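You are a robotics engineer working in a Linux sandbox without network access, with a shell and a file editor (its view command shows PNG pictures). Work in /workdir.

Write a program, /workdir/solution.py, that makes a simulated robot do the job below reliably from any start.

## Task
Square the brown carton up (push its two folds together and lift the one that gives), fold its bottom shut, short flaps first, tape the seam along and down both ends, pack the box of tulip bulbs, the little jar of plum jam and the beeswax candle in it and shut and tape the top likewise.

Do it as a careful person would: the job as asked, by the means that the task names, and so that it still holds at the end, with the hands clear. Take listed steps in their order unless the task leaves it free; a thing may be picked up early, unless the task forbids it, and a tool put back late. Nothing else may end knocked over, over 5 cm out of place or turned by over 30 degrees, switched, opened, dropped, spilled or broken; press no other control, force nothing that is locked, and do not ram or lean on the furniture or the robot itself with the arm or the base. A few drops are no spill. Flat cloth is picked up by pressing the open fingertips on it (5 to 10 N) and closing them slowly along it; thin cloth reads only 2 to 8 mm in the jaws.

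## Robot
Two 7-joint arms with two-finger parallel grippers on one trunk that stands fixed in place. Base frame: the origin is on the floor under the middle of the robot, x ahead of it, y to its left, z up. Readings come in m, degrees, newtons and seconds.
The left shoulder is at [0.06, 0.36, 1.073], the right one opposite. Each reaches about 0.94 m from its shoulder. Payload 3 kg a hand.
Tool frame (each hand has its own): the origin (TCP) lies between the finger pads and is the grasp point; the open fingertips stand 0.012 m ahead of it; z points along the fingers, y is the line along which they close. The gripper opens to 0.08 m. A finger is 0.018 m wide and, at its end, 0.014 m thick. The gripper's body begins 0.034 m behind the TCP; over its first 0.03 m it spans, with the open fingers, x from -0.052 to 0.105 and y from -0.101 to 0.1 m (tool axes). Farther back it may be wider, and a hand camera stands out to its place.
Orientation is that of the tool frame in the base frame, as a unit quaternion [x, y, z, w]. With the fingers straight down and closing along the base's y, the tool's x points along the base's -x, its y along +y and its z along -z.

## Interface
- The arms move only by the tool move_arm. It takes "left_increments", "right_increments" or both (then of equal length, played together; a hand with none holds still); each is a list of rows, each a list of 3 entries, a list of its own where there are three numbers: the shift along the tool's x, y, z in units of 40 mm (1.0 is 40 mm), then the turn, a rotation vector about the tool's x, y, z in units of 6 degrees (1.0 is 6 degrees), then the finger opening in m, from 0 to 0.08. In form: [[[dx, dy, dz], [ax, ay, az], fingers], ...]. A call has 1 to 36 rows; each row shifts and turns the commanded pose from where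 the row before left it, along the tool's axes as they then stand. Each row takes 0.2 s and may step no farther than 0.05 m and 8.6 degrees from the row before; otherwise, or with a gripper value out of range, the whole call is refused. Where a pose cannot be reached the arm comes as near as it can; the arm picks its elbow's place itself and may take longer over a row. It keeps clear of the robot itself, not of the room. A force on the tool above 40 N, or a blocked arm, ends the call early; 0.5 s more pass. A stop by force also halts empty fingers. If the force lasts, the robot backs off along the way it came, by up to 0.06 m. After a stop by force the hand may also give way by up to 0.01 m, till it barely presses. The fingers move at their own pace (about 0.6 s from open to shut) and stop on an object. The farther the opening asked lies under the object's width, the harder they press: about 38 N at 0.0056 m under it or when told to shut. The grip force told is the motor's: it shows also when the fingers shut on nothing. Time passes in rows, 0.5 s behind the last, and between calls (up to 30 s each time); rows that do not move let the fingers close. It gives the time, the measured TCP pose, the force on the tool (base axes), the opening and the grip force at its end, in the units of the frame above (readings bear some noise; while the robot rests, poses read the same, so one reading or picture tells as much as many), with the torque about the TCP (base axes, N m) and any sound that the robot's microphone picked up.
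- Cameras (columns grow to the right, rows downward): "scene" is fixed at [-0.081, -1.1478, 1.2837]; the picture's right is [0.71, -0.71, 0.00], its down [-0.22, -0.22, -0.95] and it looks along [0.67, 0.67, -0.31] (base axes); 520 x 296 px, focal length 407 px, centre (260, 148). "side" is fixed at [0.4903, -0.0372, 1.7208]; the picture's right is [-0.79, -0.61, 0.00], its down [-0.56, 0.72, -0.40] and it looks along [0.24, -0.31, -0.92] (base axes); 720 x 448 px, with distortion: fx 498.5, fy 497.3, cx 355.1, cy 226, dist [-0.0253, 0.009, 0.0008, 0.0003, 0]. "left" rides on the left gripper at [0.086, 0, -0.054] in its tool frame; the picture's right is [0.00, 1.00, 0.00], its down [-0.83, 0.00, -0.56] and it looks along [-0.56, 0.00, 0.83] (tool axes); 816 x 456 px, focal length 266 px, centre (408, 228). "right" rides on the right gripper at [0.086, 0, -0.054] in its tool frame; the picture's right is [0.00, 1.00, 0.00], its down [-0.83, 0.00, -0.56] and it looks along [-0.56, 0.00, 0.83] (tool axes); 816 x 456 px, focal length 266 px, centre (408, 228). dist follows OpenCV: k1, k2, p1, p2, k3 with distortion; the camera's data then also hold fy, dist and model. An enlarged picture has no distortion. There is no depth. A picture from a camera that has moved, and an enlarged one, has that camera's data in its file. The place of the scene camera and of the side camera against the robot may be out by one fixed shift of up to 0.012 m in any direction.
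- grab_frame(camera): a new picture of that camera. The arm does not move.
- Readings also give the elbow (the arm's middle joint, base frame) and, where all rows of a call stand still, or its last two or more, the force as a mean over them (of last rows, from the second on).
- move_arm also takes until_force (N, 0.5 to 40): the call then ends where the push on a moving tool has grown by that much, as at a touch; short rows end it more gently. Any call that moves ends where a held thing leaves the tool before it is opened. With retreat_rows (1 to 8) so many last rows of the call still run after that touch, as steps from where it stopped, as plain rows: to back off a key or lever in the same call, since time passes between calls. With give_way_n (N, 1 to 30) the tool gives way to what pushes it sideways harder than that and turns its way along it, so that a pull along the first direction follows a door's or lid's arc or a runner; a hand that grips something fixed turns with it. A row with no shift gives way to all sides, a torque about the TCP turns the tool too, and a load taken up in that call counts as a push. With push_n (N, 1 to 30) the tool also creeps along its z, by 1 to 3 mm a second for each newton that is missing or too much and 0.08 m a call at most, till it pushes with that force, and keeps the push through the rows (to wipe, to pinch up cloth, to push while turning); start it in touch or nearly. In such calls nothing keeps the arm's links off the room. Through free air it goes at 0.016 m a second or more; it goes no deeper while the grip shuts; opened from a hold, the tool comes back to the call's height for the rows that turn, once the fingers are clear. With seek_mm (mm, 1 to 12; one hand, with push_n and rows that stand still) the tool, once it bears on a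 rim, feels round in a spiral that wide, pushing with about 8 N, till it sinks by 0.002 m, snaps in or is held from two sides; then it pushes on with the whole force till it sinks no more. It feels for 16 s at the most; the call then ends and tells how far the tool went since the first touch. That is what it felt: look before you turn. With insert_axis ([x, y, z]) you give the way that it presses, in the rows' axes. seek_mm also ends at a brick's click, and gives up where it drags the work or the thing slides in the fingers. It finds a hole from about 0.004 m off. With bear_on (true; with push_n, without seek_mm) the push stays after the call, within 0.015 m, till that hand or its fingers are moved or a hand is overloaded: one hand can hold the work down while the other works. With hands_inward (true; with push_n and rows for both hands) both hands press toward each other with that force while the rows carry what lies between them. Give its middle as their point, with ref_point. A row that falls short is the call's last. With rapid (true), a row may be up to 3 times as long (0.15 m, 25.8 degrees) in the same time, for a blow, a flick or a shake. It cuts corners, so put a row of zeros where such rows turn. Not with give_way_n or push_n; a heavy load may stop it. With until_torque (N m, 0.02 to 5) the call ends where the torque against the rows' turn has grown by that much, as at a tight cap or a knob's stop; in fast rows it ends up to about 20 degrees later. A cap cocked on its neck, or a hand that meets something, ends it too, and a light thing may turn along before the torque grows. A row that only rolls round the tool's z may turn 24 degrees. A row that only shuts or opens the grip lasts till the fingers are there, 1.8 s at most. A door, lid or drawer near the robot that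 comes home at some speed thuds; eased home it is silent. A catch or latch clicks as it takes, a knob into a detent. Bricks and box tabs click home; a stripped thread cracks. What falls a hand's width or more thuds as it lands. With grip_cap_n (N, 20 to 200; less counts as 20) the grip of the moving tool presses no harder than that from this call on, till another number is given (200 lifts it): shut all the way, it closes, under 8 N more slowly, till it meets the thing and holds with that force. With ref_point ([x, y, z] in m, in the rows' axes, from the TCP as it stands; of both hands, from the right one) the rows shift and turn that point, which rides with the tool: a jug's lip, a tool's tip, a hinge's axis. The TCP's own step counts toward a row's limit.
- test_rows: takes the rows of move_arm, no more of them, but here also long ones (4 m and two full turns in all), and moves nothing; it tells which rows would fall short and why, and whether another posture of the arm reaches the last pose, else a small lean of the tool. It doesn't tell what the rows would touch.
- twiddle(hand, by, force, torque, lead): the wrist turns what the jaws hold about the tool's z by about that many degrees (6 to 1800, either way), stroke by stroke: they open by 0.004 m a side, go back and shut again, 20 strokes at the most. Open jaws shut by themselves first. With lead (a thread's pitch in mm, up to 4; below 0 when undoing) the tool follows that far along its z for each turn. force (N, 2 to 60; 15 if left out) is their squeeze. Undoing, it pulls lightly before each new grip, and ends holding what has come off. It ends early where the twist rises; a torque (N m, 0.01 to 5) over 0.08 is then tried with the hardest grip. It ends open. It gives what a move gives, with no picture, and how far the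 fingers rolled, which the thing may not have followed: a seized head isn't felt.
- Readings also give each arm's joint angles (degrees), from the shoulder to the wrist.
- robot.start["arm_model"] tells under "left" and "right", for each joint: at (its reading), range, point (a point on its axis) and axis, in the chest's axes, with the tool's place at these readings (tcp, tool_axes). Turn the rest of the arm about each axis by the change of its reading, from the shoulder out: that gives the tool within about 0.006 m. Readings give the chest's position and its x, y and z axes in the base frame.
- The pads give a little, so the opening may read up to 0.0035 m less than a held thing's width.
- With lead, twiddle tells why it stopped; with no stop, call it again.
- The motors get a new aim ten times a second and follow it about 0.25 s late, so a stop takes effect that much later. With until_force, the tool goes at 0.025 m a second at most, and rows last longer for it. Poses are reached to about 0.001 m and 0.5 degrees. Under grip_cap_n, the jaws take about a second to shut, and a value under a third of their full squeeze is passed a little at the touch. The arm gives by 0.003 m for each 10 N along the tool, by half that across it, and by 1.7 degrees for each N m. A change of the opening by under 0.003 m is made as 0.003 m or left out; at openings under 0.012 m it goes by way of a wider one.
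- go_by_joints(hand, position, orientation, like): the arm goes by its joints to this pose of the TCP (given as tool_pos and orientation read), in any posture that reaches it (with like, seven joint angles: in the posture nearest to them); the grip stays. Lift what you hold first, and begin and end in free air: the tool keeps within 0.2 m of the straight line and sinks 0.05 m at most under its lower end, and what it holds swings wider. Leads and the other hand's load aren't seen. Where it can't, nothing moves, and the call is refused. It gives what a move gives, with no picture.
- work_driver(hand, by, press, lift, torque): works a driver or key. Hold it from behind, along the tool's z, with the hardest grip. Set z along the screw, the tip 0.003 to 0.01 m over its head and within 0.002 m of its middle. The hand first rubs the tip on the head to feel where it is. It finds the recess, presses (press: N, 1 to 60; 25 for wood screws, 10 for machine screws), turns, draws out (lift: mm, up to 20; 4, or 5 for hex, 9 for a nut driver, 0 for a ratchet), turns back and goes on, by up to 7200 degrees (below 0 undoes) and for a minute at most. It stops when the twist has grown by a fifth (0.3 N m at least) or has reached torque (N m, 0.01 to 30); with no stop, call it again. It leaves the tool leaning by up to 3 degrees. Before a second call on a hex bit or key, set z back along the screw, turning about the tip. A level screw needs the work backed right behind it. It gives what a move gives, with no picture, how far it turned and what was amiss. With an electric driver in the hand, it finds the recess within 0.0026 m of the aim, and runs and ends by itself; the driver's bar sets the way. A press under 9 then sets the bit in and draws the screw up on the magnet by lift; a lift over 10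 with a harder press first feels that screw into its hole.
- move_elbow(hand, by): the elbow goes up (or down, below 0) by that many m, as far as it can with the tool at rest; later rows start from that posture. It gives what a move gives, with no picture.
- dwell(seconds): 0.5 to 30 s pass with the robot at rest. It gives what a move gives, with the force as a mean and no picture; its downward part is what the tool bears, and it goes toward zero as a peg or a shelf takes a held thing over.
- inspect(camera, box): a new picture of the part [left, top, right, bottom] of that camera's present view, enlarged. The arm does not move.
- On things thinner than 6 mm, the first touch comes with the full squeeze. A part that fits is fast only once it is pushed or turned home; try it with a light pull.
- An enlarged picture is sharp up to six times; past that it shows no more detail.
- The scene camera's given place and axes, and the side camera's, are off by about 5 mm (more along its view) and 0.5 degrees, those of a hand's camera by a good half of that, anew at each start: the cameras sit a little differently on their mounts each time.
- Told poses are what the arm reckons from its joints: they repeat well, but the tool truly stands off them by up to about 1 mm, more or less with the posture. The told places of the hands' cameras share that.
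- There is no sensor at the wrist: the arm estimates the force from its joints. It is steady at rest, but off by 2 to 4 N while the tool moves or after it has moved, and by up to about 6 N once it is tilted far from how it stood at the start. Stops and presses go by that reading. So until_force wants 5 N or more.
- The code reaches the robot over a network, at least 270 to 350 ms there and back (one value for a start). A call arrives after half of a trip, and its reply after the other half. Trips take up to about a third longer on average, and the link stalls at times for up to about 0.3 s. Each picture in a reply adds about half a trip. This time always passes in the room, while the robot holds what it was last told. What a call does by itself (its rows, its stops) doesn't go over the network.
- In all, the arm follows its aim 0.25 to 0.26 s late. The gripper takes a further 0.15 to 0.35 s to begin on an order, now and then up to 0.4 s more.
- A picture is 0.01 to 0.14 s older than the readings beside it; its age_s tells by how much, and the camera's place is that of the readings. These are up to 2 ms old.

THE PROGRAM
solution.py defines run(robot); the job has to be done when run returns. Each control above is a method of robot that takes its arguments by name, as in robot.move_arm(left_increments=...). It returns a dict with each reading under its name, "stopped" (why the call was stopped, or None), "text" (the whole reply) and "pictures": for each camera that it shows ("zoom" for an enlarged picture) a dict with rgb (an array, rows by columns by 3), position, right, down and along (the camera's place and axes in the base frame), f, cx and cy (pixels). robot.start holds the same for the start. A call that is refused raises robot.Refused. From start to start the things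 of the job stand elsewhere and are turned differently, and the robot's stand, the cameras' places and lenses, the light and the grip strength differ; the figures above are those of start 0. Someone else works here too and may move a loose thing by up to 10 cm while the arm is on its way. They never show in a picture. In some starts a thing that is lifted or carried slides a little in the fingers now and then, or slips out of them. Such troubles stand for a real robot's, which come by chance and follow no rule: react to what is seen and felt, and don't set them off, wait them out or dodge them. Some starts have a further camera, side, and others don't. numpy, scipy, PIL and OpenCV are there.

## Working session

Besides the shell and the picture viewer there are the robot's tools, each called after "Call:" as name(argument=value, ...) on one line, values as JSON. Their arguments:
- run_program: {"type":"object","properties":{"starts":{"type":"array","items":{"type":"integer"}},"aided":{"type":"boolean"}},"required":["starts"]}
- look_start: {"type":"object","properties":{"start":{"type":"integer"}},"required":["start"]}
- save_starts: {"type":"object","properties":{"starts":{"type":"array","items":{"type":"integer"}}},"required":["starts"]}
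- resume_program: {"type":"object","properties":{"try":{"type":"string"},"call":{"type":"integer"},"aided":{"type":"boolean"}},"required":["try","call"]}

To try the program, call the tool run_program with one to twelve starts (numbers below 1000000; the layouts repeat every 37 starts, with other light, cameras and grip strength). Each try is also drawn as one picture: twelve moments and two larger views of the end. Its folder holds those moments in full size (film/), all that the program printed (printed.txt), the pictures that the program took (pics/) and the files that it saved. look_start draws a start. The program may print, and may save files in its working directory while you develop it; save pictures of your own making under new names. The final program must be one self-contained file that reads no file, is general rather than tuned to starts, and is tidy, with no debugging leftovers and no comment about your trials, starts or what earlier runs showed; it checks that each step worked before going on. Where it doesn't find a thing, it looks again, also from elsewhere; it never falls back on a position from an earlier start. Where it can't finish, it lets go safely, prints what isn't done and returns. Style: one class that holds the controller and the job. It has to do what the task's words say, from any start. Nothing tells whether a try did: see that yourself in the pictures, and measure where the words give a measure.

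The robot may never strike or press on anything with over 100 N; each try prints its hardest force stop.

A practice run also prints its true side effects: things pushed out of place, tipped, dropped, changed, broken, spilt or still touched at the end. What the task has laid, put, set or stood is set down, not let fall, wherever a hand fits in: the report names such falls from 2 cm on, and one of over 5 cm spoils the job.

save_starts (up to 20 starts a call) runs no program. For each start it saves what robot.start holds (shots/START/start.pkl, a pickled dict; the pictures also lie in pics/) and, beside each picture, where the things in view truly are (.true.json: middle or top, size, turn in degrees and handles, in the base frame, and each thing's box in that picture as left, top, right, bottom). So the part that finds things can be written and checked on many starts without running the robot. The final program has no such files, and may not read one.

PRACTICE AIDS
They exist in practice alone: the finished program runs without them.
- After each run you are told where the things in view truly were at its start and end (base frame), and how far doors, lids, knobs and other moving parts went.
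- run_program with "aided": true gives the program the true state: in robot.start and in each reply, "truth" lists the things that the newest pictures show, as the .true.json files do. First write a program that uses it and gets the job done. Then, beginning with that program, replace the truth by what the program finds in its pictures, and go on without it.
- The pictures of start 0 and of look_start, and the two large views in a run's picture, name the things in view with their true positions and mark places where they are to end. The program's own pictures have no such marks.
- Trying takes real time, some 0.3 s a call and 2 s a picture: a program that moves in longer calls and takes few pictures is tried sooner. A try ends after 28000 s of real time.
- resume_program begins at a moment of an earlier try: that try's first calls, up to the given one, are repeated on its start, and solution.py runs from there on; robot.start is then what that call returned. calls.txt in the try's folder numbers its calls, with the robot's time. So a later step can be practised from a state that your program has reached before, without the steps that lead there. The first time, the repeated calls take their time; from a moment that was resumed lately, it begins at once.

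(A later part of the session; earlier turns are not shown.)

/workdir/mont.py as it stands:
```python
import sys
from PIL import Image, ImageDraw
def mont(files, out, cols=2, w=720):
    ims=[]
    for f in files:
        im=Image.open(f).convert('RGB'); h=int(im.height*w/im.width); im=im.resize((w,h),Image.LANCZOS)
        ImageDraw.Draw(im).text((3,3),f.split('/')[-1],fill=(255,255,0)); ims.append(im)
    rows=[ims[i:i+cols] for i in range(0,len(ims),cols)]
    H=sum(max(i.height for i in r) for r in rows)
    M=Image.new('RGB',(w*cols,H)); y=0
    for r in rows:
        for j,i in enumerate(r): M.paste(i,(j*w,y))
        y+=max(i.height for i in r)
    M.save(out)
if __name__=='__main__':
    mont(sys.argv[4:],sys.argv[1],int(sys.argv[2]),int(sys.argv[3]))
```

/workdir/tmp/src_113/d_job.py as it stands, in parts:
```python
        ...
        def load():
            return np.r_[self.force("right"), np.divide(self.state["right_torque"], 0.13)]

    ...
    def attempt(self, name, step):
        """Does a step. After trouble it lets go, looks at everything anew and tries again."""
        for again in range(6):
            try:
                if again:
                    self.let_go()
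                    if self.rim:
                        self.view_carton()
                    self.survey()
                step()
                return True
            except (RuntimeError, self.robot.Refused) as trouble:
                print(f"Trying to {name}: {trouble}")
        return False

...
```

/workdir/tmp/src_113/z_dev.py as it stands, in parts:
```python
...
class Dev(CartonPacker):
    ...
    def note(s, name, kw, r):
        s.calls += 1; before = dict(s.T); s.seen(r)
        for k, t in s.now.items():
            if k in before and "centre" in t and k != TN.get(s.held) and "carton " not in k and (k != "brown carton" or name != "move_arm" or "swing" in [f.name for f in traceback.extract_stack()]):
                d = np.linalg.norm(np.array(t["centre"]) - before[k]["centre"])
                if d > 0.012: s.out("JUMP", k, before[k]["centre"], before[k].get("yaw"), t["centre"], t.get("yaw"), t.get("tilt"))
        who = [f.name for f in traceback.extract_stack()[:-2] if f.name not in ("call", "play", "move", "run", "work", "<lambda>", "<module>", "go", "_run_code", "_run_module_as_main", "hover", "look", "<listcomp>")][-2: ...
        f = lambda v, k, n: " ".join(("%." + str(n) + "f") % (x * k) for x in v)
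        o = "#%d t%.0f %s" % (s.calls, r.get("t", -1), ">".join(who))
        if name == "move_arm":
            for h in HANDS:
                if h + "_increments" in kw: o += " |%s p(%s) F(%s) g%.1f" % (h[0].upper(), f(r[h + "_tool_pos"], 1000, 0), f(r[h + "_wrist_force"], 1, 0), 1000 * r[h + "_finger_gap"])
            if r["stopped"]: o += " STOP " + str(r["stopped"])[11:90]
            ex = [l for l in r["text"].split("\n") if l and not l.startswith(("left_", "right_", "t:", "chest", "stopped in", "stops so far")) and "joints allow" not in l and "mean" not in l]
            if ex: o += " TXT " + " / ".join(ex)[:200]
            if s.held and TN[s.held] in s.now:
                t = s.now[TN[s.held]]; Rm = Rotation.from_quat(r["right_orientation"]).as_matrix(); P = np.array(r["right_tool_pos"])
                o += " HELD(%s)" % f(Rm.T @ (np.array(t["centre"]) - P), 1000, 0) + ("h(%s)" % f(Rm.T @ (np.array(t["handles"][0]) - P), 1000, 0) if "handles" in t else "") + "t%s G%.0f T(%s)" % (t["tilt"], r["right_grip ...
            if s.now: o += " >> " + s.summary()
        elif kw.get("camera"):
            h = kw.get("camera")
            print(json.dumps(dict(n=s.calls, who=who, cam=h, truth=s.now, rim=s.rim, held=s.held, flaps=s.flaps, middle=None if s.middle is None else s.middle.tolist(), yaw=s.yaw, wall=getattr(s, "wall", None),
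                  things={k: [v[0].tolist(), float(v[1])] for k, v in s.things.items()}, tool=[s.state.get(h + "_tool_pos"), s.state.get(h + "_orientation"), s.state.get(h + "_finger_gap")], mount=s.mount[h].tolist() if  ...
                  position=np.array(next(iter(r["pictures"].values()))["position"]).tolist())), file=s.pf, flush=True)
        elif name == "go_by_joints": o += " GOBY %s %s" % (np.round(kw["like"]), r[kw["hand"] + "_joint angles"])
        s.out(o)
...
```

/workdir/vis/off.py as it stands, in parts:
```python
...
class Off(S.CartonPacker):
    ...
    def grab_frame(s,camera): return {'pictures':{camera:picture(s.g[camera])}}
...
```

```bash
cd /workdir && P=runs/113_start147/pics; python3 mont.py tmp/v.png 2 816 $P/177_left.png $P/179_right.png $P/182_left.png $P/183_right.png $P/185_left.png $P/186_right.png; for f in $(grep -l "left the tool\|lost their\|not fast" runs/{9[0-9],1[01][0-9]}_*/printed.txt); do echo "$f: $(grep -o 'Trying to [a-z ]*: stopped in row [0-9]*\|not fast\|Not done: [a-z ]*' $f | sed 's/Trying to //; s/stopped in //' | tr '\n' ';')"; done
```

```text
runs/100_start100/printed.txt: square the carton up: row 17;square the carton up: row 12;pack the jar of plum jam: row 5;
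runs/100_start103/printed.txt: tape the top: row 5;
runs/100_start105/printed.txt: tape the top: row 21;tape the top: row 28;
runs/104_start105/printed.txt: tape the top: row 8;
runs/105_start115/printed.txt: pack the jar of plum jam: row 4;
runs/107_start112/printed.txt: tape the top: row 5;
runs/108_start125/printed.txt: tape the bottom: row 4;
runs/108_start128/printed.txt: tape the bottom: row 5;
runs/108_start129/printed.txt: tape the top: row 5;tape the top: row 12;
runs/108_start135/printed.txt: square the carton up: row 5;tape the top: row 5;
runs/110_start138/printed.txt: tape the top: row 12;Not done: put the tape gun back;
runs/110_start144/printed.txt: tape the top: row 4;
runs/110_start147/printed.txt: tape the bottom: row 25;
runs/113_start125/printed.txt: square the carton up: row 6;tape the top: row 9;
runs/113_start138/printed.txt: tape the bottom: row 5;
runs/113_start147/printed.txt: tape the bottom: row 31;Not done: tape the bottom;grep: runs/9[0-9]_*/printed.txt: No such file or directory
```

View /workdir/tmp/v.png

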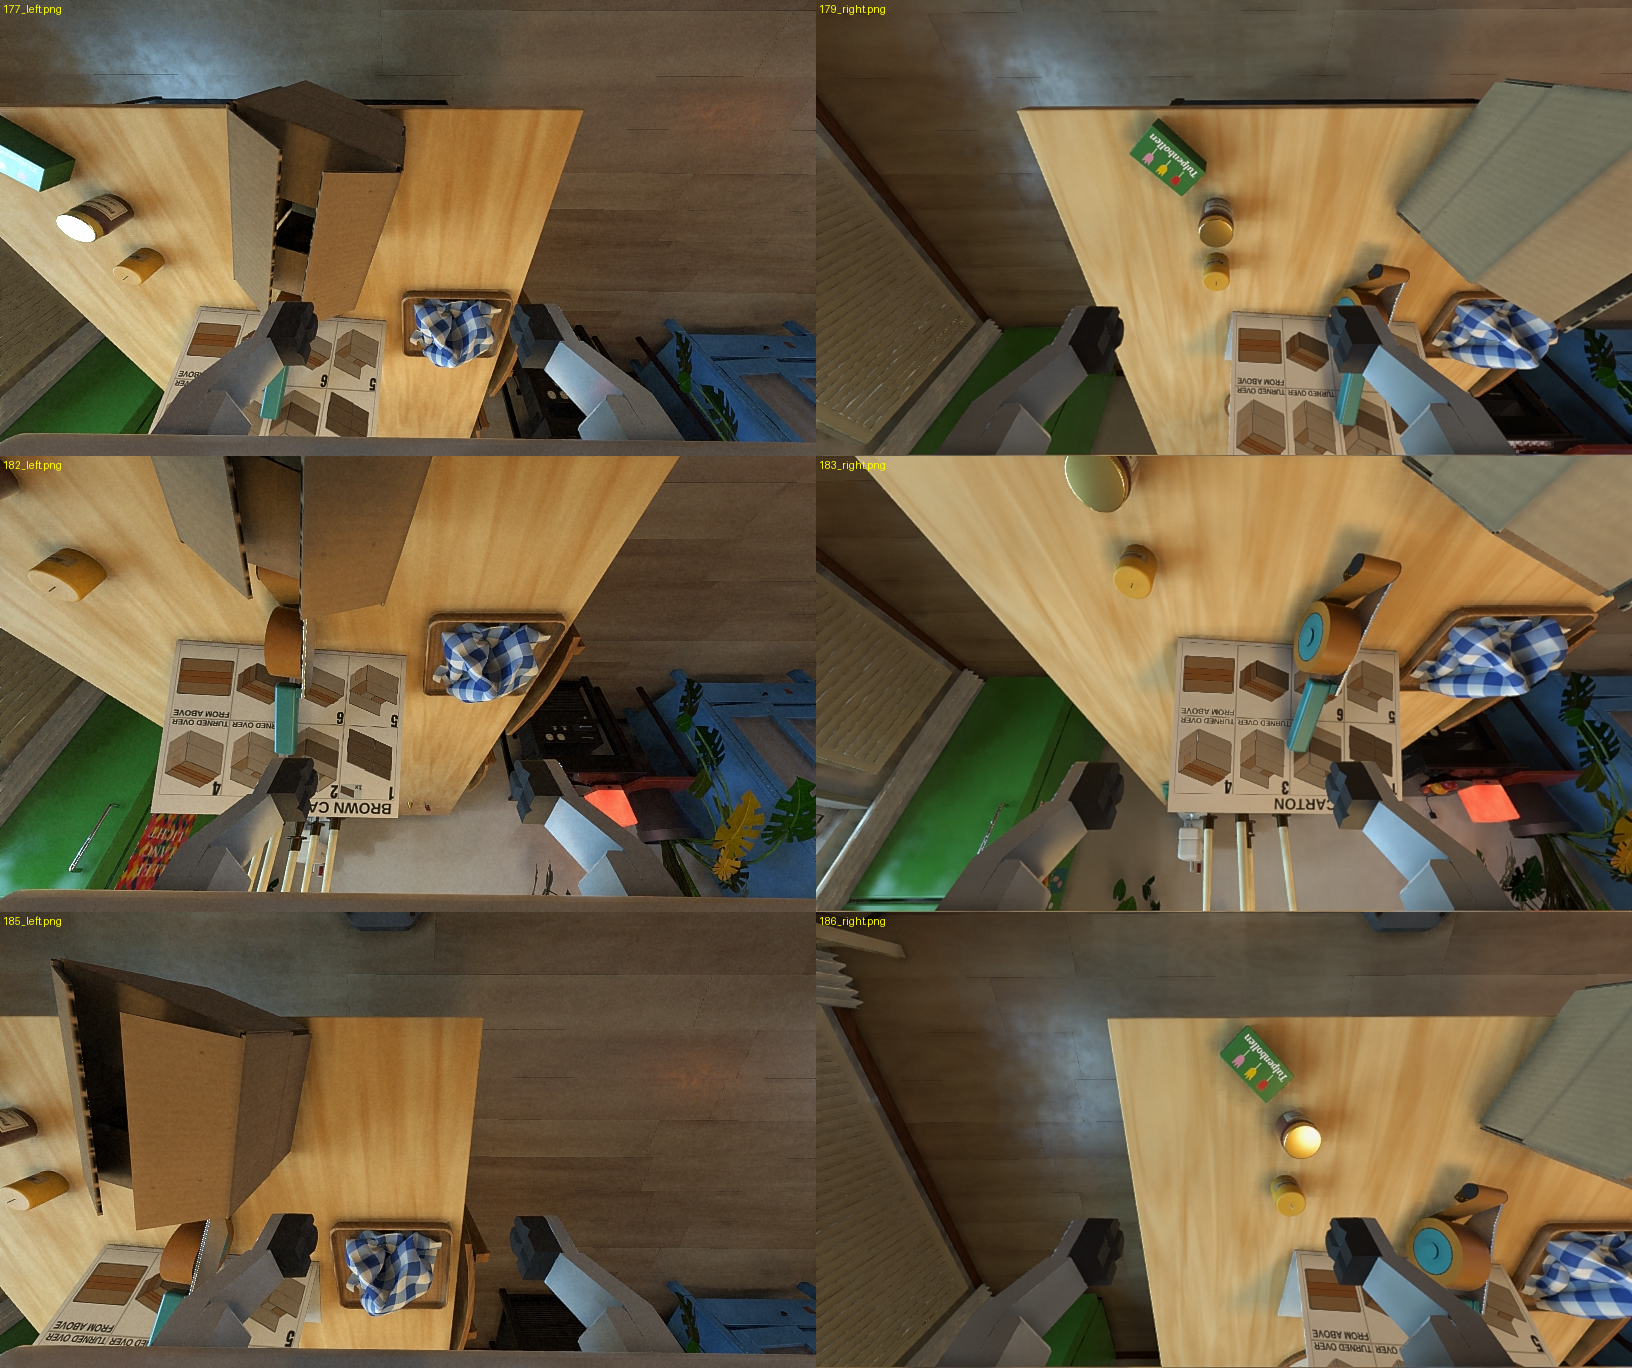

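```bash
cd /workdir && cat src/a_sight.py
```

```text
# A box is its middle and three half axes. A figure is a function of some values, the first three of
# them x, y and yaw, and of the eye's place; it gives a thing's edges as lines, and the boxes that hide them.
BOX_EDGES = np.array([[np.roll([end, u, v], axis) for end in (-1, 1)] for axis in range(3) for u in (-1, 1) for v in (-1, 1)])
OPPONENTS = np.array([[1, -1, 0], [0, 1, -1], [1 / 3, 1 / 3, 1 / 3]], np.float32).T
EIGHTH_TURNS = [turn(UP, degrees) for degrees in range(0, 180, 45)]
FAINT = 0.02                        # the slope of an edge that just counts
CHANCE = 0.15                       # this share of a figure lies on some edge anyway


def box_lines(boxes):
    return (boxes[:, None, None, 0] + np.einsum("eci,bij->becj", BOX_EDGES, boxes[:, 1:])).reshape(-1, 2, 3)


def drum_lines(middle, half_axis, radius, eye):
    """The outline of a cylinder: its nearer end, as far as it shows, and its flanks with the arc between them."""
    half_axis = half_axis * np.sign(half_axis @ (eye - middle))
    side = unit(np.cross(half_axis, eye - middle))
    front = unit(np.cross(side, half_axis))
    flank = np.arccos(min(1.0, radius / (front @ (eye - middle))))
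    around = np.pi if half_axis @ (eye - middle - 2 * half_axis) > 0 else flank
    near, far = [middle + half_axis * end + radius * (np.outer(np.cos(angles), front) + np.outer(np.sin(angles), side))
                 for end, angles in ((1, np.linspace(-around, around, 29)), (-1, np.linspace(-flank, flank, 13)))]
    rest = np.vstack([far[0] + 2 * half_axis, far, far[-1] + 2 * half_axis])
    return np.vstack([np.stack([way[:-1], way[1:]], axis=1) for way in (near, rest)])


def drum_boxes(box):
    """Boxes that nearly fill the cylinder in this box."""
    return [np.vstack([box[0], np.diag([0.92, 0.38, 1]) @ rotation @ box[1:]]) for rotation in EIGHTH_TURNS]


def make_view(picture, eye, hidden):
    """A picture made ready for fitting. `hidden` lists point sets whose hulls block the sight."""
    view = SimpleNamespace(eye=eye, axes=np.column_stack([picture[key] for key in ("right", "down", "along")]),
                           f=picture["f"], centre=np.array([picture["cx"], picture["cy"]]) - 0.5)
    free = np.pad(np.ones(np.subtract(picture["rgb"].shape[:2], (32, 4)), np.float32), ((2, 30), (2, 2)))
    for points in hidden:
        cv2.fillConvexPoly(free, cv2.convexHull(project(view, points).astype(np.int32)), 0.0)
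    view.free = free
    view.tints = np.log(cv2.GaussianBlur(picture["rgb"].astype(np.float32), (0, 0), 0.8) + 15) @ OPPONENTS
    pixels = project(view, TABLE_TOP[::7])
    wood = sample(view.tints, pixels[sample(free, pixels) > 0])
    if len(wood):
        view.tints -= np.median(wood[wood[:, 2] >= np.percentile(wood[:, 2], 65)], axis=0)
    view.slopes = dx, dy = [cv2.Sobel(view.tints, -1, x, 1 - x, scale=1 / 8) * free[..., None] for x in (1, 0)]
    # Edges by their doubled direction: so clutter cancels out, and they can be blurred.
    edges = np.dstack([(dy * dy - dx * dx).sum(2), -2 * (dx * dy).sum(2)]) / ((dx * dx + dy * dy).sum(2, keepdims=True) + FAINT ** 2)
    blurred = [cv2.GaussianBlur(edges, (0, 0), sigma) for sigma in (0.5, 3, 10)]
    view.fine, view.coarse = blurred[0] - blurred[2], 1.6 * (blurred[1] - blurred[2])
    return view


def project(view, points):
    local = (points - view.eye) @ view.axes
    return np.clip(local[..., :2] / np.maximum(local[..., 2:], 1e-4) * view.f + view.centre, -5000, 5000)


def sample(image, pixels):
    column, row = np.moveaxis((pixels + 0.5).astype(int), -1, 0)
    return image[np.clip(row, 0, image.shape[0] - 1), np.clip(column, 0, image.shape[1] - 1)]


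def in_sight(eye, points, boxes):
    inverse, size = np.linalg.inv(boxes[:, 1:]), 1 - 0.0002 / np.linalg.norm(boxes[:, None, 1:], axis=3)
    start, ray = (points - boxes[:, None, 0]) @ inverse, (eye - points) @ inverse + 1e-12
    first, second = (-size - start) / ray, (size - start) / ray
    return ~(np.maximum(np.minimum(first, second).max(2), 0) < np.maximum(first, second).min(2)).any(0)


def cut(lines, pieces):
    """The ends of the pieces (line numbers, where along them) of these lines."""
    index, parts = pieces
    return lines[index, :1] + parts[..., None] * (lines[index, 1:] - lines[index, :1])


def seen_pieces(eye, lines, boxes, spacing=0.02):
    """Divides the lines into pieces that span `spacing` radians, and keeps those that no box hides."""
    counts = np.ceil(np.linalg.norm(lines[:, 1] - lines[:, 0], axis=1) / np.linalg.norm(lines.mean(1) - eye, axis=1) / spacing).astype(int)
    index = np.repeat(np.arange(len(lines)), counts)
    parts = ((np.arange(len(index)) - np.repeat(np.cumsum(counts) - counts, counts))[:, None] + [0, 1]) / counts[index, None]
    keep = in_sight(eye, cut(lines, (index, parts)).mean(1), boxes)
    return index[keep], parts[keep]


def support(view, edges, ends):
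    """How many pixels of the pieces lie on like edges, and how many are in view."""
    pixels = project(view, ends)
    middle, (dx, dy) = pixels.mean(-2), np.moveaxis(pixels[..., 1, :] - pixels[..., 0, :], -1, 0)
    found, length = sample(edges, middle), np.hypot(dx, dy) + 1e-6
    along = (found[..., 0] * (dx * dx - dy * dy) + found[..., 1] * 2 * dx * dy) / length
    return (np.array([along, length]) * sample(view.free, middle)).sum(-1)


def outline(view, figure, values, spacing=0.02):
    lines, boxes = figure(values, view.eye)
    return cut(lines, seen_pieces(view.eye, lines, boxes, spacing))


def rating(views, figure, values):
    return sum(support(view, view.fine, outline(view, figure, values)) for view in views)


def scan(views, figure, values, index, options, part=slice(None)):
    """The values with the best of the options at this index, judged by the part of the figure's lines that moves."""
    lines, boxes = figure(values, None)
    others, judges = np.delete(lines, part, axis=0), [copy.copy(view) for view in views]
    for view in judges:                 # edges that the rest of the figure explains are left out
        taken = project(view, cut(others, seen_pieces(view.eye, others, boxes))).astype(np.int32)
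        view.free = cv2.polylines(view.free.copy(), taken, False, 0.0, 5)

    def score(trial):
        lines, boxes = figure(trial, None)
        found, length = sum(support(view, view.coarse, cut(lines[part], seen_pieces(view.eye, lines[part], boxes, 0.04))) for view in judges)
        return found - CHANCE * length - min(30, abs(trial[index] - values[index]))

    trials = np.tile(values, (len(options), 1))
    trials[:, index] = options
    return max([values, *trials], key=score)


def peaks(places, scores, count, distance):
    """The best few of the places (x, y, yaw) that lie apart."""
    found = []
    for _ in range(count):
        found.append(places[scores.argmax()])
        scores = np.where(np.linalg.norm((places - found[-1]) * [1, 1, 0.002], axis=1) < distance, -np.inf, scores)
    return found


def slide(views, figure, values, reach, twists, count, step):
    """The few places round that of `values` where the figure fits best."""
    offsets = np.arange(-(reach // step), reach // step + 1) * step
    shifts = np.array([(x, y, 0) for x in offsets for y in offsets if np.hypot(x, y) <= reach])
    turned = [np.r_[values[:2], values[2] + twist, values[3:]] for twist in twists]
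    scores = [sum(support(view, view.coarse, outline(view, figure, trial, 6 * step) + shifts[:, None, None])[0] for view in views) for trial in turned]
    places = np.vstack([trial[:3] + shifts for trial in turned])
    return [np.r_[place, values[3:]] for place in peaks(places, np.ravel(scores), count, 2.5 * step)]


def nearest_edges(view, pixels, reach):
    """For pieces given by their ends' pixels: their normals, and the place and weight of the edges beside them."""
    run = pixels[:, 1] - pixels[:, 0]
    normals = run[:, ::-1] * [1, -1] / (np.linalg.norm(run, axis=1, keepdims=True) + 1e-6)
    offsets = np.arange(-reach, reach + 0.1, 0.25)
    probes = (pixels.mean(1)[:, None] + offsets[:, None] * normals[:, None]).astype(np.float32)
    dx, dy = [cv2.remap(slope, probes, None, cv2.INTER_LINEAR) for slope in view.slopes]
    power = ((dx * normals[:, None, :1] + dy * normals[:, None, 1:]) ** 2).sum(2)
    crest = (power >= np.roll(power, 1, 1)) & (power > np.roll(power, -1, 1)) & (np.abs(offsets) < reach)
    weights = crest * power / (power + 2 * FAINT ** 2) * np.exp(-(offsets / reach) ** 2)
    return normals, probes[np.arange(len(probes)), weights.argmax(1)], weights.max(1)


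def snap(views, figure, values, leeway, reaches=(7, 4, 2.5, 2)):
    """Draws the figure onto the edges next to it; each value may stray by about its leeway."""
    start = values
    for reach in reaches:
        marks = []
        for view in views:
            lines, boxes = figure(values, view.eye)
            pieces = seen_pieces(view.eye, lines, boxes)
            if len(pieces[0]):
                marks.append((view, pieces, *nearest_edges(view, project(view, cut(lines, pieces)), reach)))

        def misfit(trial):
            return np.concatenate([(trial - start) / leeway] + [
                weights * ((project(view, cut(figure(trial, view.eye)[0], pieces).mean(1)) - targets) * normals).sum(1)
                for view, pieces, normals, targets, weights in marks])

        values = least_squares(misfit, values, loss="cauchy", f_scale=reach / 3, x_scale=leeway, max_nfev=3).x
        values = np.where(np.abs(values - start) < 5 * leeway, values, start)
    return values


def carton_boxes(values, rim):
    """The upper flaps, the walls and the lower flaps. Values: x, y, yaw, wall angle and, standing, flap angles."""
    (a, n), swing, centre = axes(values[2]), np.radians(values[3]), np.r_[values[:2], TABLE]
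    if rim is None:
        across, axis, folds = a * np.cos(swing) + UP * np.sin(swing), n, np.zeros((4, 1))
        centre += UP * CARD + (across - a) * SHORT_WALL / 2
    else:
        across, axis, folds = heading(values[2] + values[3]), UP, np.radians(values[4:])[:, None]
        centre += UP * (rim - WALL_HEIGHT / 2)
    spans = np.array([a * (HALF_A - CARD / 2), across * (HALF_N - CARD / 2)])
    offsets, widths = np.vstack([spans, -spans]), spans[[1, 0, 1, 0]]
    along = widths / np.linalg.norm(widths, axis=1, keepdims=True)
    out = offsets - along * (offsets * along).sum(1, keepdims=True)
    out /= np.linalg.norm(out, axis=1, keepdims=True)
    middles, heights = centre + offsets + out * CARD / 2, np.outer(WALL_HEIGHT / 2 - np.tile([SHORT_DROP, 0], 2), axis)
    upper, lower = [[middles + heights * end + way * FLAP / 2, widths - along * SLOT, way * FLAP / 2, face * CARD / 2] for end, way, face in (
        (1, axis * np.cos(folds) - out * np.sin(folds), out * np.cos(folds) + axis * np.sin(folds)), (-1, np.tile(-axis, (4, 1)), out))]
    boxes = np.hstack([upper, [middles, widths, heights, out * CARD / 2], lower]).swapaxes(0, 1)
    return boxes[:8] if rim == RIM_UPRIGHT else boxes


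def thing_parts(name, roll, values, floor=0.0):
    """Each part of a loose thing as a box, with whether it is round."""
    nose, height = GUN_RESTS[roll] if name == GUN else (0, shape_of(name, roll)[3] / 2)
    rotation = turn(UP, values[2]) @ turn(heading(-90), nose) @ (np.diag([1, -1, 1]) if roll == 180 else turn(heading(0), roll))
    middle = np.r_[values[:2], TABLE + floor + height]
    return [(np.vstack([middle + rotation @ (x, y, (low + high - SHAPES[name][3]) / 2), (rotation * (size[0], size[-1], (high - low) / 2)).T]),
             len(size) == 1) for x, y, low, high, *size in PARTS[name] + [PLATE] * (roll == 180)]


def thing_figure(name, roll, floor, hiding):
    def figure(values, eye):
        parts = thing_parts(name, roll, values, floor)
        lines = [drum_lines(box[0], box[3], np.linalg.norm(box[1]), eye) if is_round else box_lines(box[None]) for box, is_round in parts]
        boxes = [box for box, is_round in parts if not is_round] + list(hiding) + (drum_boxes(parts[2][0]) if name == GUN else [])
        return np.vstack(lines), np.reshape(boxes, (-1, 4, 3))

    return figure


def filling(boxes):
    cube = np.array(list(itertools.product((-0.65, 0, 0.65), (-0.65, 0, 0.65), (-0.5, 0.5))))
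    return np.vstack([box[0] + cube @ box[1:] for box in boxes])


def all_in_view(views, parts):
    """Whether some of each part shows."""
    return all(any(sample(view.free, project(view, filling([box]))).any() for view in views) for box, _ in parts)


def tint_share(views, tints, points):
    """For each set of points, the share of them that has one of these tints."""
    found = seen = 0
    for view in views:
        pixels = project(view, points)
        colours, free = sample(view.tints, pixels), sample(view.free, pixels)
        likeness = np.max([np.exp(-(((colours - np.float32(mean)) / np.float32(spread)) ** 2).sum(-1) / 2) for mean, spread in tints], axis=0)
        found, seen = found + (likeness * free).sum(-1), seen + free.sum(-1)
    return found / (seen + 0.1 * points.shape[-2])


def patches(views, tints, boxes, feet, yaws, count):
    """The few places where boxes, given at the origin, show these tints and their surroundings do not."""
    ring = np.array([boxes[0][0] + unit(way) * (np.abs(boxes[0][1:] @ unit(way)).sum() + 0.012) for way in map(heading, range(0, 360, 45))])
    ring[:, 2] = TABLE
    places = np.array([np.c_[feet[:, :2], np.full(len(feet), yaw)] for yaw in yaws]).reshape(-1, 3)
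    inner, outer = [np.concatenate([tint_share(views, tints, points @ turn(UP, yaw).T + feet[:, None] * (1, 1, 0)) for yaw in yaws])
                    for points in (filling(boxes), ring)]
    return peaks(places, inner - 0.7 * outer, count, 0.04)


def circles(views, box, feet, count):
    """The few places where the round top of a part, given at the origin, shows."""
    places, top = feet * (1, 1, 0), drum_lines(box[0], box[3], np.linalg.norm(box[1]), np.ones(3))[:28]
    found, length = sum(support(view, view.coarse, top + places[:, None, None]) for view in views)
    return peaks(places, found / (length + 60), count, 0.04)


def finger_hull(side, gap):
    """Points round one finger, in the tool frame."""
    return np.array([(x, side * (gap / 2 + y), z) for x in (-0.012, 0.012)
                     for y, z in ((-0.003, 0.014), (0.017, 0.014), (-0.003, -0.01), (0.034, -0.025), (0.003, -0.036), (0.034, -0.036))])
```

```bash
cd /workdir && sed -n 112,150p runs/113_start147/calls.txt | tr '\n' ';'; ls shots | tr '\n' ' '; python3 - <<'E'
import pickle
L=pickle.load(open('vis/layouts.pkl','rb')); print(L[147%37])
E
cat refresh.py; cat vis/off.py | head -40; ls tmp/*probe* 2>/dev/null
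```

```text
112 311.0 s move_arm;113 313.0 s move_arm;114 314.8 s move_arm;115 320.6 s move_arm;116 323.5 s move_arm;117 324.6 s move_arm;118 327.0 s move_arm;119 327.4 s grab_frame;120 327.9 s grab_frame;121 334.3 s move_arm;122 334.6 s grab_frame;123 335.3 s grab_frame;124 338.8 s move_arm;125 343.9 s move_arm;126 346.5 s move_arm;127 346.8 s grab_frame;128 353.5 s move_arm;129 353.9 s grab_frame;130 362.5 s move_arm;131 364.7 s move_arm;132 366.8 s move_arm;133 368.3 s move_arm;134 370.2 s move_arm;135 374.3 s move_arm;136 382.0 s move_arm;137 383.9 s move_arm;138 385.3 s move_arm;139 386.8 s move_arm;140 388.0 s move_arm;141 394.6 s move_arm;142 394.9 s grab_frame;143 395.6 s grab_frame;144 401.8 s move_arm;145 402.1 s grab_frame;146 402.7 s grab_frame;147 424.3 s move_arm;148 424.7 s grab_frame;149 425.2 s grab_frame;150 442.4 s move_arm;0 1 10 102 104 11 12 13 138 14 15 16 17 18 19 2 20 21 22 23 24 25 26 27 28 29 3 30 31 32 33 34 35 36 4 5 6 7 8 9 {'tape gun': (0.76, -0.667, 359.2), 'box of tulip bulbs': (0.622, -0.013, 113.8), 'beeswax candle': (0.721, -0.045, 0.0), 'jar of plum jam': (0.684, -0.532, 0.0), 'carton': (0.638, -0.32, -89.8)}
"""refresh.py RUN STAGE CALL NEWSTAGE: stage file from a dev run, to be resumed at another call with a fresh look"""
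import sys,pickle,base64
run,stage,call,new=sys.argv[1],*map(int,sys.argv[2:5])
k=pickle.loads(base64.b64decode(open('runs/%s/stage%d.txt'%(run,stage)).read().split()[1])); k.update(fresh=True,calls=call)
if len(sys.argv)>5:
    import numpy as np; exec(sys.argv[5],dict(k=k,np=np,P=lambda x,y:np.array([x,y,0.77])))
open('runs/%s/stage%d.txt'%(run,new),'w').write('%d %s'%(call,base64.b64encode(pickle.dumps(k)).decode()))
"""offline harness: the solution's own vision on recorded looks"""
from data import *
import re,time,types
from scipy.spatial.transform import Rotation
src=''.join(open(f).read() for f in sorted(glob.glob(os.environ.get('SRC','/workdir/src')+'/[a-x]_*.py')))
S=types.ModuleType('S'); exec(compile(src,'src','exec'),S.__dict__)
al=np.array([-0.562,0,0.827]); al/=np.linalg.norm(al); rt=np.array([0,1.,0]); A0=np.column_stack([rt,np.cross(al,rt),al]); CAM=np.array([0.086,0,-0.0543])
np.set_printoptions(suppress=True,precision=1,linewidth=200)
def attach(run,G):
    """tool pose and gap of each look"""
    last={}; at={}
    for l in open('/workdir/runs/%s/log.txt'%run):
        m=re.match(r'#(\d+)',l)
        if not m: continue
        for h,p,g in re.findall(r'\|([LR]) p\(([^)]*)\) F\([^)]*\) g([-\d.]+)',l): last[h]=(np.array(p.split(),float)/1000,float(g)/1000)
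        at[int(m.group(1))]=dict(last)
    for g in G:
        for e in g:
            c=e['camera']; Rt=Rotation.from_matrix(np.column_stack([c[k] for k in('right','down','along')])@A0.T).as_matrix()
            p,gap=at[e['n']].get(e['cam'][0].upper(),(None,0.08)); q=c['position']-Rt@CAM
            if e['tool'][0] is not None: p,gap,Rt=np.array(e['tool'][0]),e['tool'][2],Rotation.from_quat(e['tool'][1]).as_matrix()
            e['lag']=0 if p is None else np.linalg.norm(p-q)
            e['pose']=(q if p is None or e['lag']>0.004 else p,Rt); e['gap']=gap
class Off(S.CartonPacker):
    def __init__(s): s.mount={h:CAM.copy() for h in S.HANDS}; s.held=None; s.things={}; s.rolls=dict.fromkeys(S.SHAPES,0); s.packed=set(); s.rim=None; s.robot=s; s.middle=None; s.wall=2.; s.flaps={}
    def use(s,g):
        s.g={e['cam']:e for e in g}; e=g[0]; s.rim=e['rim']; s.held=e['held']; s.flaps={int(k):v for k,v in e['flaps'].items()}
        s.middle=None if e['middle'] is None else np.array(e['middle']); s.yaw=e['yaw']; s.wall=e['wall'] or 2.; s.things={k:(np.array(v[0]),v[1]) for k,v in e['things'].items()}
    def grab_frame(s,camera): return {'pictures':{camera:picture(s.g[camera])}}
    def pose(s,h): return s.g[h]['pose']
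    def gap(s,h): return s.g[h]['gap']
def draw(e,view,ends,z=1,col=(0,255,255),im=None):
    if im is None: im=cv2.resize(picture(e)['rgb'],None,fx=z,fy=z,interpolation=cv2.INTER_CUBIC)
    for u in S.project(view,ends.mean(1)):
        if np.abs(u).max()<2000: cv2.circle(im,tuple(np.round(((u+.5)*z-.5)*16).astype(int)),10,col,-1,cv2.LINE_AA,4)
    return im
def dataset(pat='07[6-8]*'):
    D=load(pat)
    for r,G in D.items(): attach(r,G)
    return D
tmp/y_probe_drop.py
tmp/y_probe_old.py
tmp/y_probe_recover.py
tmp/y_probe_tape.py
tmp/y_probe_tip.py
```

Call:
save_starts(starts=[147,125])

```text
shots/147: start.pkl, pics/000_scene.true.json, pics/000_right.true.json, pics/000_left.true.json, pics/000_side.true.json
shots/125: start.pkl, pics/000_scene.true.json, pics/000_right.true.json, pics/000_left.true.json, pics/000_side.true.json
```

```bash
cd /workdir; cmp solution.py tmp/final_4.py && echo same; cat tmp/y_probe_drop.py; echo ------; cat tmp/y_probe_recover.py; echo -----; cat lc fl; ls runs | tail -30 | tr '\n' ' '
```

```text
same

    _steps = steps

    def steps(self):
        seed = int(abs(self.robot.start["pictures"]["scene"]["position"][0]) * 1e6) % 100000
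        rng = np.random.default_rng(seed + SEED)

        def make(k):
            done = []
            def step():
                if done:
                    return self.return_gun()
                done.append(1)
                self.travel(*map(self.rest_pose, HANDS))
                self.pick(GUN)
                back = k % 2
                way = self.gun_way(CUTTING_LEAN if back else 0) + [self.gun_pose(0.05, 0.05, 38) if back else self.gun_pose(-0.14, 0.04, -25)]
                u = rng.uniform(*RANGE)
                self.travel(right=way[1:], pace=0.6)
                def at(u):
                    u = min(max(u, 0), 2.999); i = int(u); f = u - i
                    return way[i][0] + (way[i + 1][0] - way[i][0]) * f, Slerp([0, 1], Rotation.from_matrix([way[i][1], way[i + 1][1]]))(f).as_matrix(), 0.0
                if back:
                    self.hover(right=way[2:], step=0.03)
                    pre = [way[i] for i in (2, 1) if i > u] + [at(u)]
                else:
                    pre = [way[i] for i in (2,) if i < u] + [at(u)]
                self.held = None
                self.move(right=pre + [(*at(u + (-0.25 if back else 0.25))[:2], 0.06)], step=0.025, spin=6, settle=3)
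                t = self.T[TN[GUN]]
                self.out("DROP", "back" if back else "out", "%.2f" % u)
                raise RuntimeError("staged drop")
            return step
        return self._steps()[:7] + [("drop %d" % k, make(k)) for k in range(4)]
SEED, RANGE = 0, (1.3, 2.6)
------

    def steps(self):
        def step():
            self.take_stock(HANDS)
            self.view_carton()
            self.survey()
            self.return_gun()
        def first():
            self.homes.setdefault(GUN, self.things[GUN])
            self.state = self.robot.dwell(seconds=0.5)
            self.take_stock(HANDS)
            self.let_go()
        return [("x", first), ("recover", step)]
-----
#!/bin/bash
# lc [run-glob|-] [from-regex] [max lines] [width]: compact log
cd /workdir; if [ -z "$1" ] || [ "$1" = "-" ]; then ds=$(ls -d runs/* | tail -1); else ds=$(ls -d runs/$1); fi
for d in $ds; do echo $d $(date +%H:%M); sed -n "/${2:-.}/,\$p" $d/log.txt | grep -v '   err\| t-1 ' | sed 's/ >> .*//;s/approached as far as the arm can: //;s/ (1 is at the shoulder)//;s/h([-0-9 ]*)//;s/(right hand): the //;s/; the commanded pose.*TXT/ /;s/; the commanded pose[a-z ]*//;s/ cpu.*//;s/force on the tool changed by as much as was asked[a-z; ]*/touch /' | head -${3:-60} | cut -c1-${4:-170}; done
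#!/bin/bash
# fl rundir-prefix [B] [max]: context of first failures
cd /workdir; for d in $(ls -d runs/$1*); do echo "== $d $(grep '^===' $d/log.txt | tail -1) G:$(grep -o ' G[0-9]* ' $d/log.txt | sort | uniq -c | sort -rn | head -1 | awk '{print $2}')"; grep -v '   err' $d/log.txt | sed 's/ >> .*//;s/approached as far as the arm can: //;s/ (1 is at the shoulder)//;s/h([-0-9 ]*)//;s/; the commanded pose is now th//' | grep -E -m${3:-3} -B${2:-1} 'FAILED|JUMP|MOVED|GOBY' | cut -c1-${4:-220}; done
108_start126 108_start127 108_start128 108_start129 108_start130 108_start131 108_start132 108_start133 108_start134 108_start135 109_start135 110_start136 110_start137 110_start138 110_start139 110_start140 110_start141 110_start142 110_start143 110_start144 110_start145 110_start146 110_start147 112_start138 113_start125 113_start128 113_start129 113_start138 113_start144 113_start147 
```

```bash
cd /workdir && cat > solution.py <<'E'
def run(robot):
    for cam in ("scene","right"):
        r=robot.grab_frame(camera=cam)
        tr=r.get("truth"); tr=tr["things"] if isinstance(tr,dict) else tr
        for t in tr:
            if "carton" not in t["name"] or t["name"]=="brown carton": print(cam,t)
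    robot.inspect(camera="scene",box=[180,90,480,260])
E
```

```text
(no output)
```

Call:
resume_program(try="113_start147", call=147, aided=true)

```text
start 147: the program ran to its end; ended at 426 s after 3 calls; force stops 0; side effects: none; picture: runs/115_start147/film.png
truly, at the start (base frame, m): brown carton middle [0.641, -0.25, 0.772], turned -89.0 degrees; box of tulip bulbs middle [0.622, -0.013, 0.791], turned -66.0 degrees; brown carton inside top [0.598, -0.25, 0.843], turned -89.0 degrees; little jar of plum jam middle [0.688, -0.534, 0.804], turned -117.0 degrees; beeswax candle middle [0.72, -0.045, 0.797], turned -97.0 degrees; brown carton back bottom flap middle [0.559, -0.391, 0.781], turned to 0.0 degrees (shut 90.0, open 0.0); brown carton right bottom flap middle [0.563, -0.421, 0.774], turned to -0.0 degrees (shut 90.0, open 0.0); brown carton left bottom flap middle [0.56, -0.221, 0.778], turned to 0.0 degrees (shut 90.0, open 0.0); brown carton back wall middle [0.643, -0.39, 0.781], turned to 178.0 degrees (shut 90.0, open 0.0); brown carton right wall middle [0.643, -0.42, 0.774], turned to 2.0 degrees (shut 90.0, open 0.0); brown carton left wall middle [0.64, -0.22, 0.778], turned to 2.0 degrees (shut 90.0, open 0.0); brown carton front bottom flap middle [0.557, -0.251, 0.772], turned to 0.0 degrees (shut 90.0, open 0.0); brown carton left top flap middle [0.72, -0.218, 0.778], turned to 0.0 degrees (shut 90.0, open 0.0); brown carton back top flap middle [0.726, -0.388, 0.781], turned to 0.0 degrees (shut 90.0, open 0.0); brown carton front top flap middle [0.724, -0.249, 0.772], turned to 0.0 degrees (shut 90.0, open 0.0)
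truly, at the end (base frame, m): brown carton middle [0.592, -0.206, 0.889], turned -19.0 degrees; box of tulip bulbs middle [0.591, -0.596, 0.791], turned -135.0 degrees; brown carton inside top [0.615, -0.138, 0.931], turned -19.0 degrees; little jar of plum jam middle [0.688, -0.534, 0.804], turned -117.0 degrees; beeswax candle middle [0.8, -0.536, 0.797], turned -82.0 degrees; brown carton back bottom flap middle [0.636, -0.099, 0.959], turned to 53.0 degrees (shut 90.0, open 0.0); brown carton right bottom flap middle [0.682, -0.159, 0.934], turned to 88.7 degrees (shut 90.0, open 0.0); brown carton front bottom flap middle [0.602, -0.179, 0.959], turned to 52.9 degrees (shut 90.0, open 0.0); brown carton back wall middle [0.645, -0.072, 0.889], turned to 92.7 degrees (shut 90.0, open 0.0); brown carton left bottom flap middle [0.555, -0.119, 0.934], turned to 88.7 degrees (shut 90.0, open 0.0); brown carton right wall middle [0.715, -0.172, 0.889], turned to 87.3 degrees (shut 90.0, open 0.0); brown carton left wall middle [0.522, -0.106, 0.889], turned to 87.3 degrees (shut 90.0, open 0.0); brown carton back top flap middle [0.645, -0.073, 0.805], turned to 1.0 degrees (shut 90.0, open 0.0); brown carton right top flap middle [0.715, -0.172, 0.809], turned to -0.8 degrees (shut 90.0, open 0.0); brown carton front top flap middle [0.593, -0.205, 0.805], turned to 1.4 degrees (shut 90.0, open 0.0); brown carton left top flap middle [0.522, -0.106, 0.809], turned to 0.0 degrees (shut 90.0, open 0.0)
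truly, parts that move: brown carton back bottom flap turns from 90 (shut) to 0 (open) degrees: 0 at the start, -3.3 to 90.3 on the way, 53 at the end; brown carton right bottom flap turns from 90 (shut) to 0 (open) degrees: -0 at the start, -0 to 135.7 on the way, 88.7 at the end; brown carton left bottom flap turns from 90 (shut) to 0 (open) degrees: 0 at the start, 0 to 129.2 on the way, 88.7 at the end; brown carton back wall turns from 90 (shut) to 0 (open) degrees: 178 at the start, 45 to 178 on the way, 92.7 at the end; brown carton right wall turns from 90 (shut) to 0 (open) degrees: 2 at the start, 2 to 135 on the way, 87.3 at the end; brown carton left wall turns from 90 (shut) to 0 (open) degrees: 2 at the start, 2 to 135 on the way, 87.3 at the end; brown carton front bottom flap turns from 90 (shut) to 0 (open) degrees: 0 at the start, -0.4 to 90.4 on the way, 52.9 at the end; brown carton left top flap turns from 90 (shut) to 0 (open) degrees: 0 at the start, 0 to 0 on the way, 0 at the end
scene {'name': 'brown carton', 'centre': [0.592, -0.206, 0.889], 'size': [0.2, 0.096, 0.004], 'yaw': -19.0, 'tilt': 90, 'foot_top_z': [0.841, 0.937]}
scene {'name': 'box of tulip bulbs', 'centre': [0.591, -0.596, 0.791], 'size': [0.09, 0.052, 0.042], 'yaw': -135.0, 'tilt': 0, 'foot_top_z': [0.77, 0.812]}
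scene {'name': 'little jar of plum jam', 'centre': [0.688, -0.534, 0.804], 'size': [0.054, 0.054, 0.068], 'yaw': -117.0, 'tilt': 0, 'foot_top_z': [0.77, 0.838]}
scene {'name': 'beeswax candle', 'centre': [0.8, -0.536, 0.797], 'size': [0.048, 0.048, 0.054], 'yaw': -82.0, 'tilt': 0, 'foot_top_z': [0.77, 0.824]}
scene {'name': 'teal tape gun', 'centre': [0.926, -0.27, 0.851], 'size': [0.307, 0.125, 0.058], 'yaw': 167.0, 'tilt': 90, 'foot_top_z': [0.718, 0.983], 'handles': [[0.996, -0.286, 0.913]]}
scene {'name': 'checked napkin', 'centre': [0.969, 0.066, 0.807], 'corners': [[1.05, -0.029, 0.783], [1.03, 0.123, 0.775], [0.912, 0.158, 0.791], [0.92, -0.022, 0.775]], 'top_z': 0.892, 'own_corners': [[1.05, -0.029, 0.783], [0.895, 0.105, 0.775], [1.008, 0.147, 0.775], [1.03, 0.123, 0.775]], 'lies_open': 0.23}
right {'name': 'brown carton', 'centre': [0.592, -0.206, 0.889], 'size': [0.2, 0.096, 0.004], 'yaw': -19.0, 'tilt': 90, 'foot_top_z': [0.841, 0.937]}
right {'name': 'box of tulip bulbs', 'centre': [0.591, -0.596, 0.791], 'size': [0.09, 0.052, 0.042], 'yaw': -135.0, 'tilt': 0, 'foot_top_z': [0.77, 0.812]}
right {'name': 'little jar of plum jam', 'centre': [0.688, -0.534, 0.804], 'size': [0.054, 0.054, 0.068], 'yaw': -117.0, 'tilt': 0, 'foot_top_z': [0.77, 0.838]}
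right {'name': 'beeswax candle', 'centre': [0.8, -0.536, 0.797], 'size': [0.048, 0.048, 0.054], 'yaw': -82.0, 'tilt': 0, 'foot_top_z': [0.77, 0.824]}
```

```bash
cd /workdir && cp tmp/final_4.py solution.py; d=$(ls -d runs/* | tail -1); echo $d; ls $d/pics | grep png; cp $d/pics/*zoom*.png tmp/v.png
```

```text
runs/115_start147
183_scene.png
184_right.png
185_zoom.png
```

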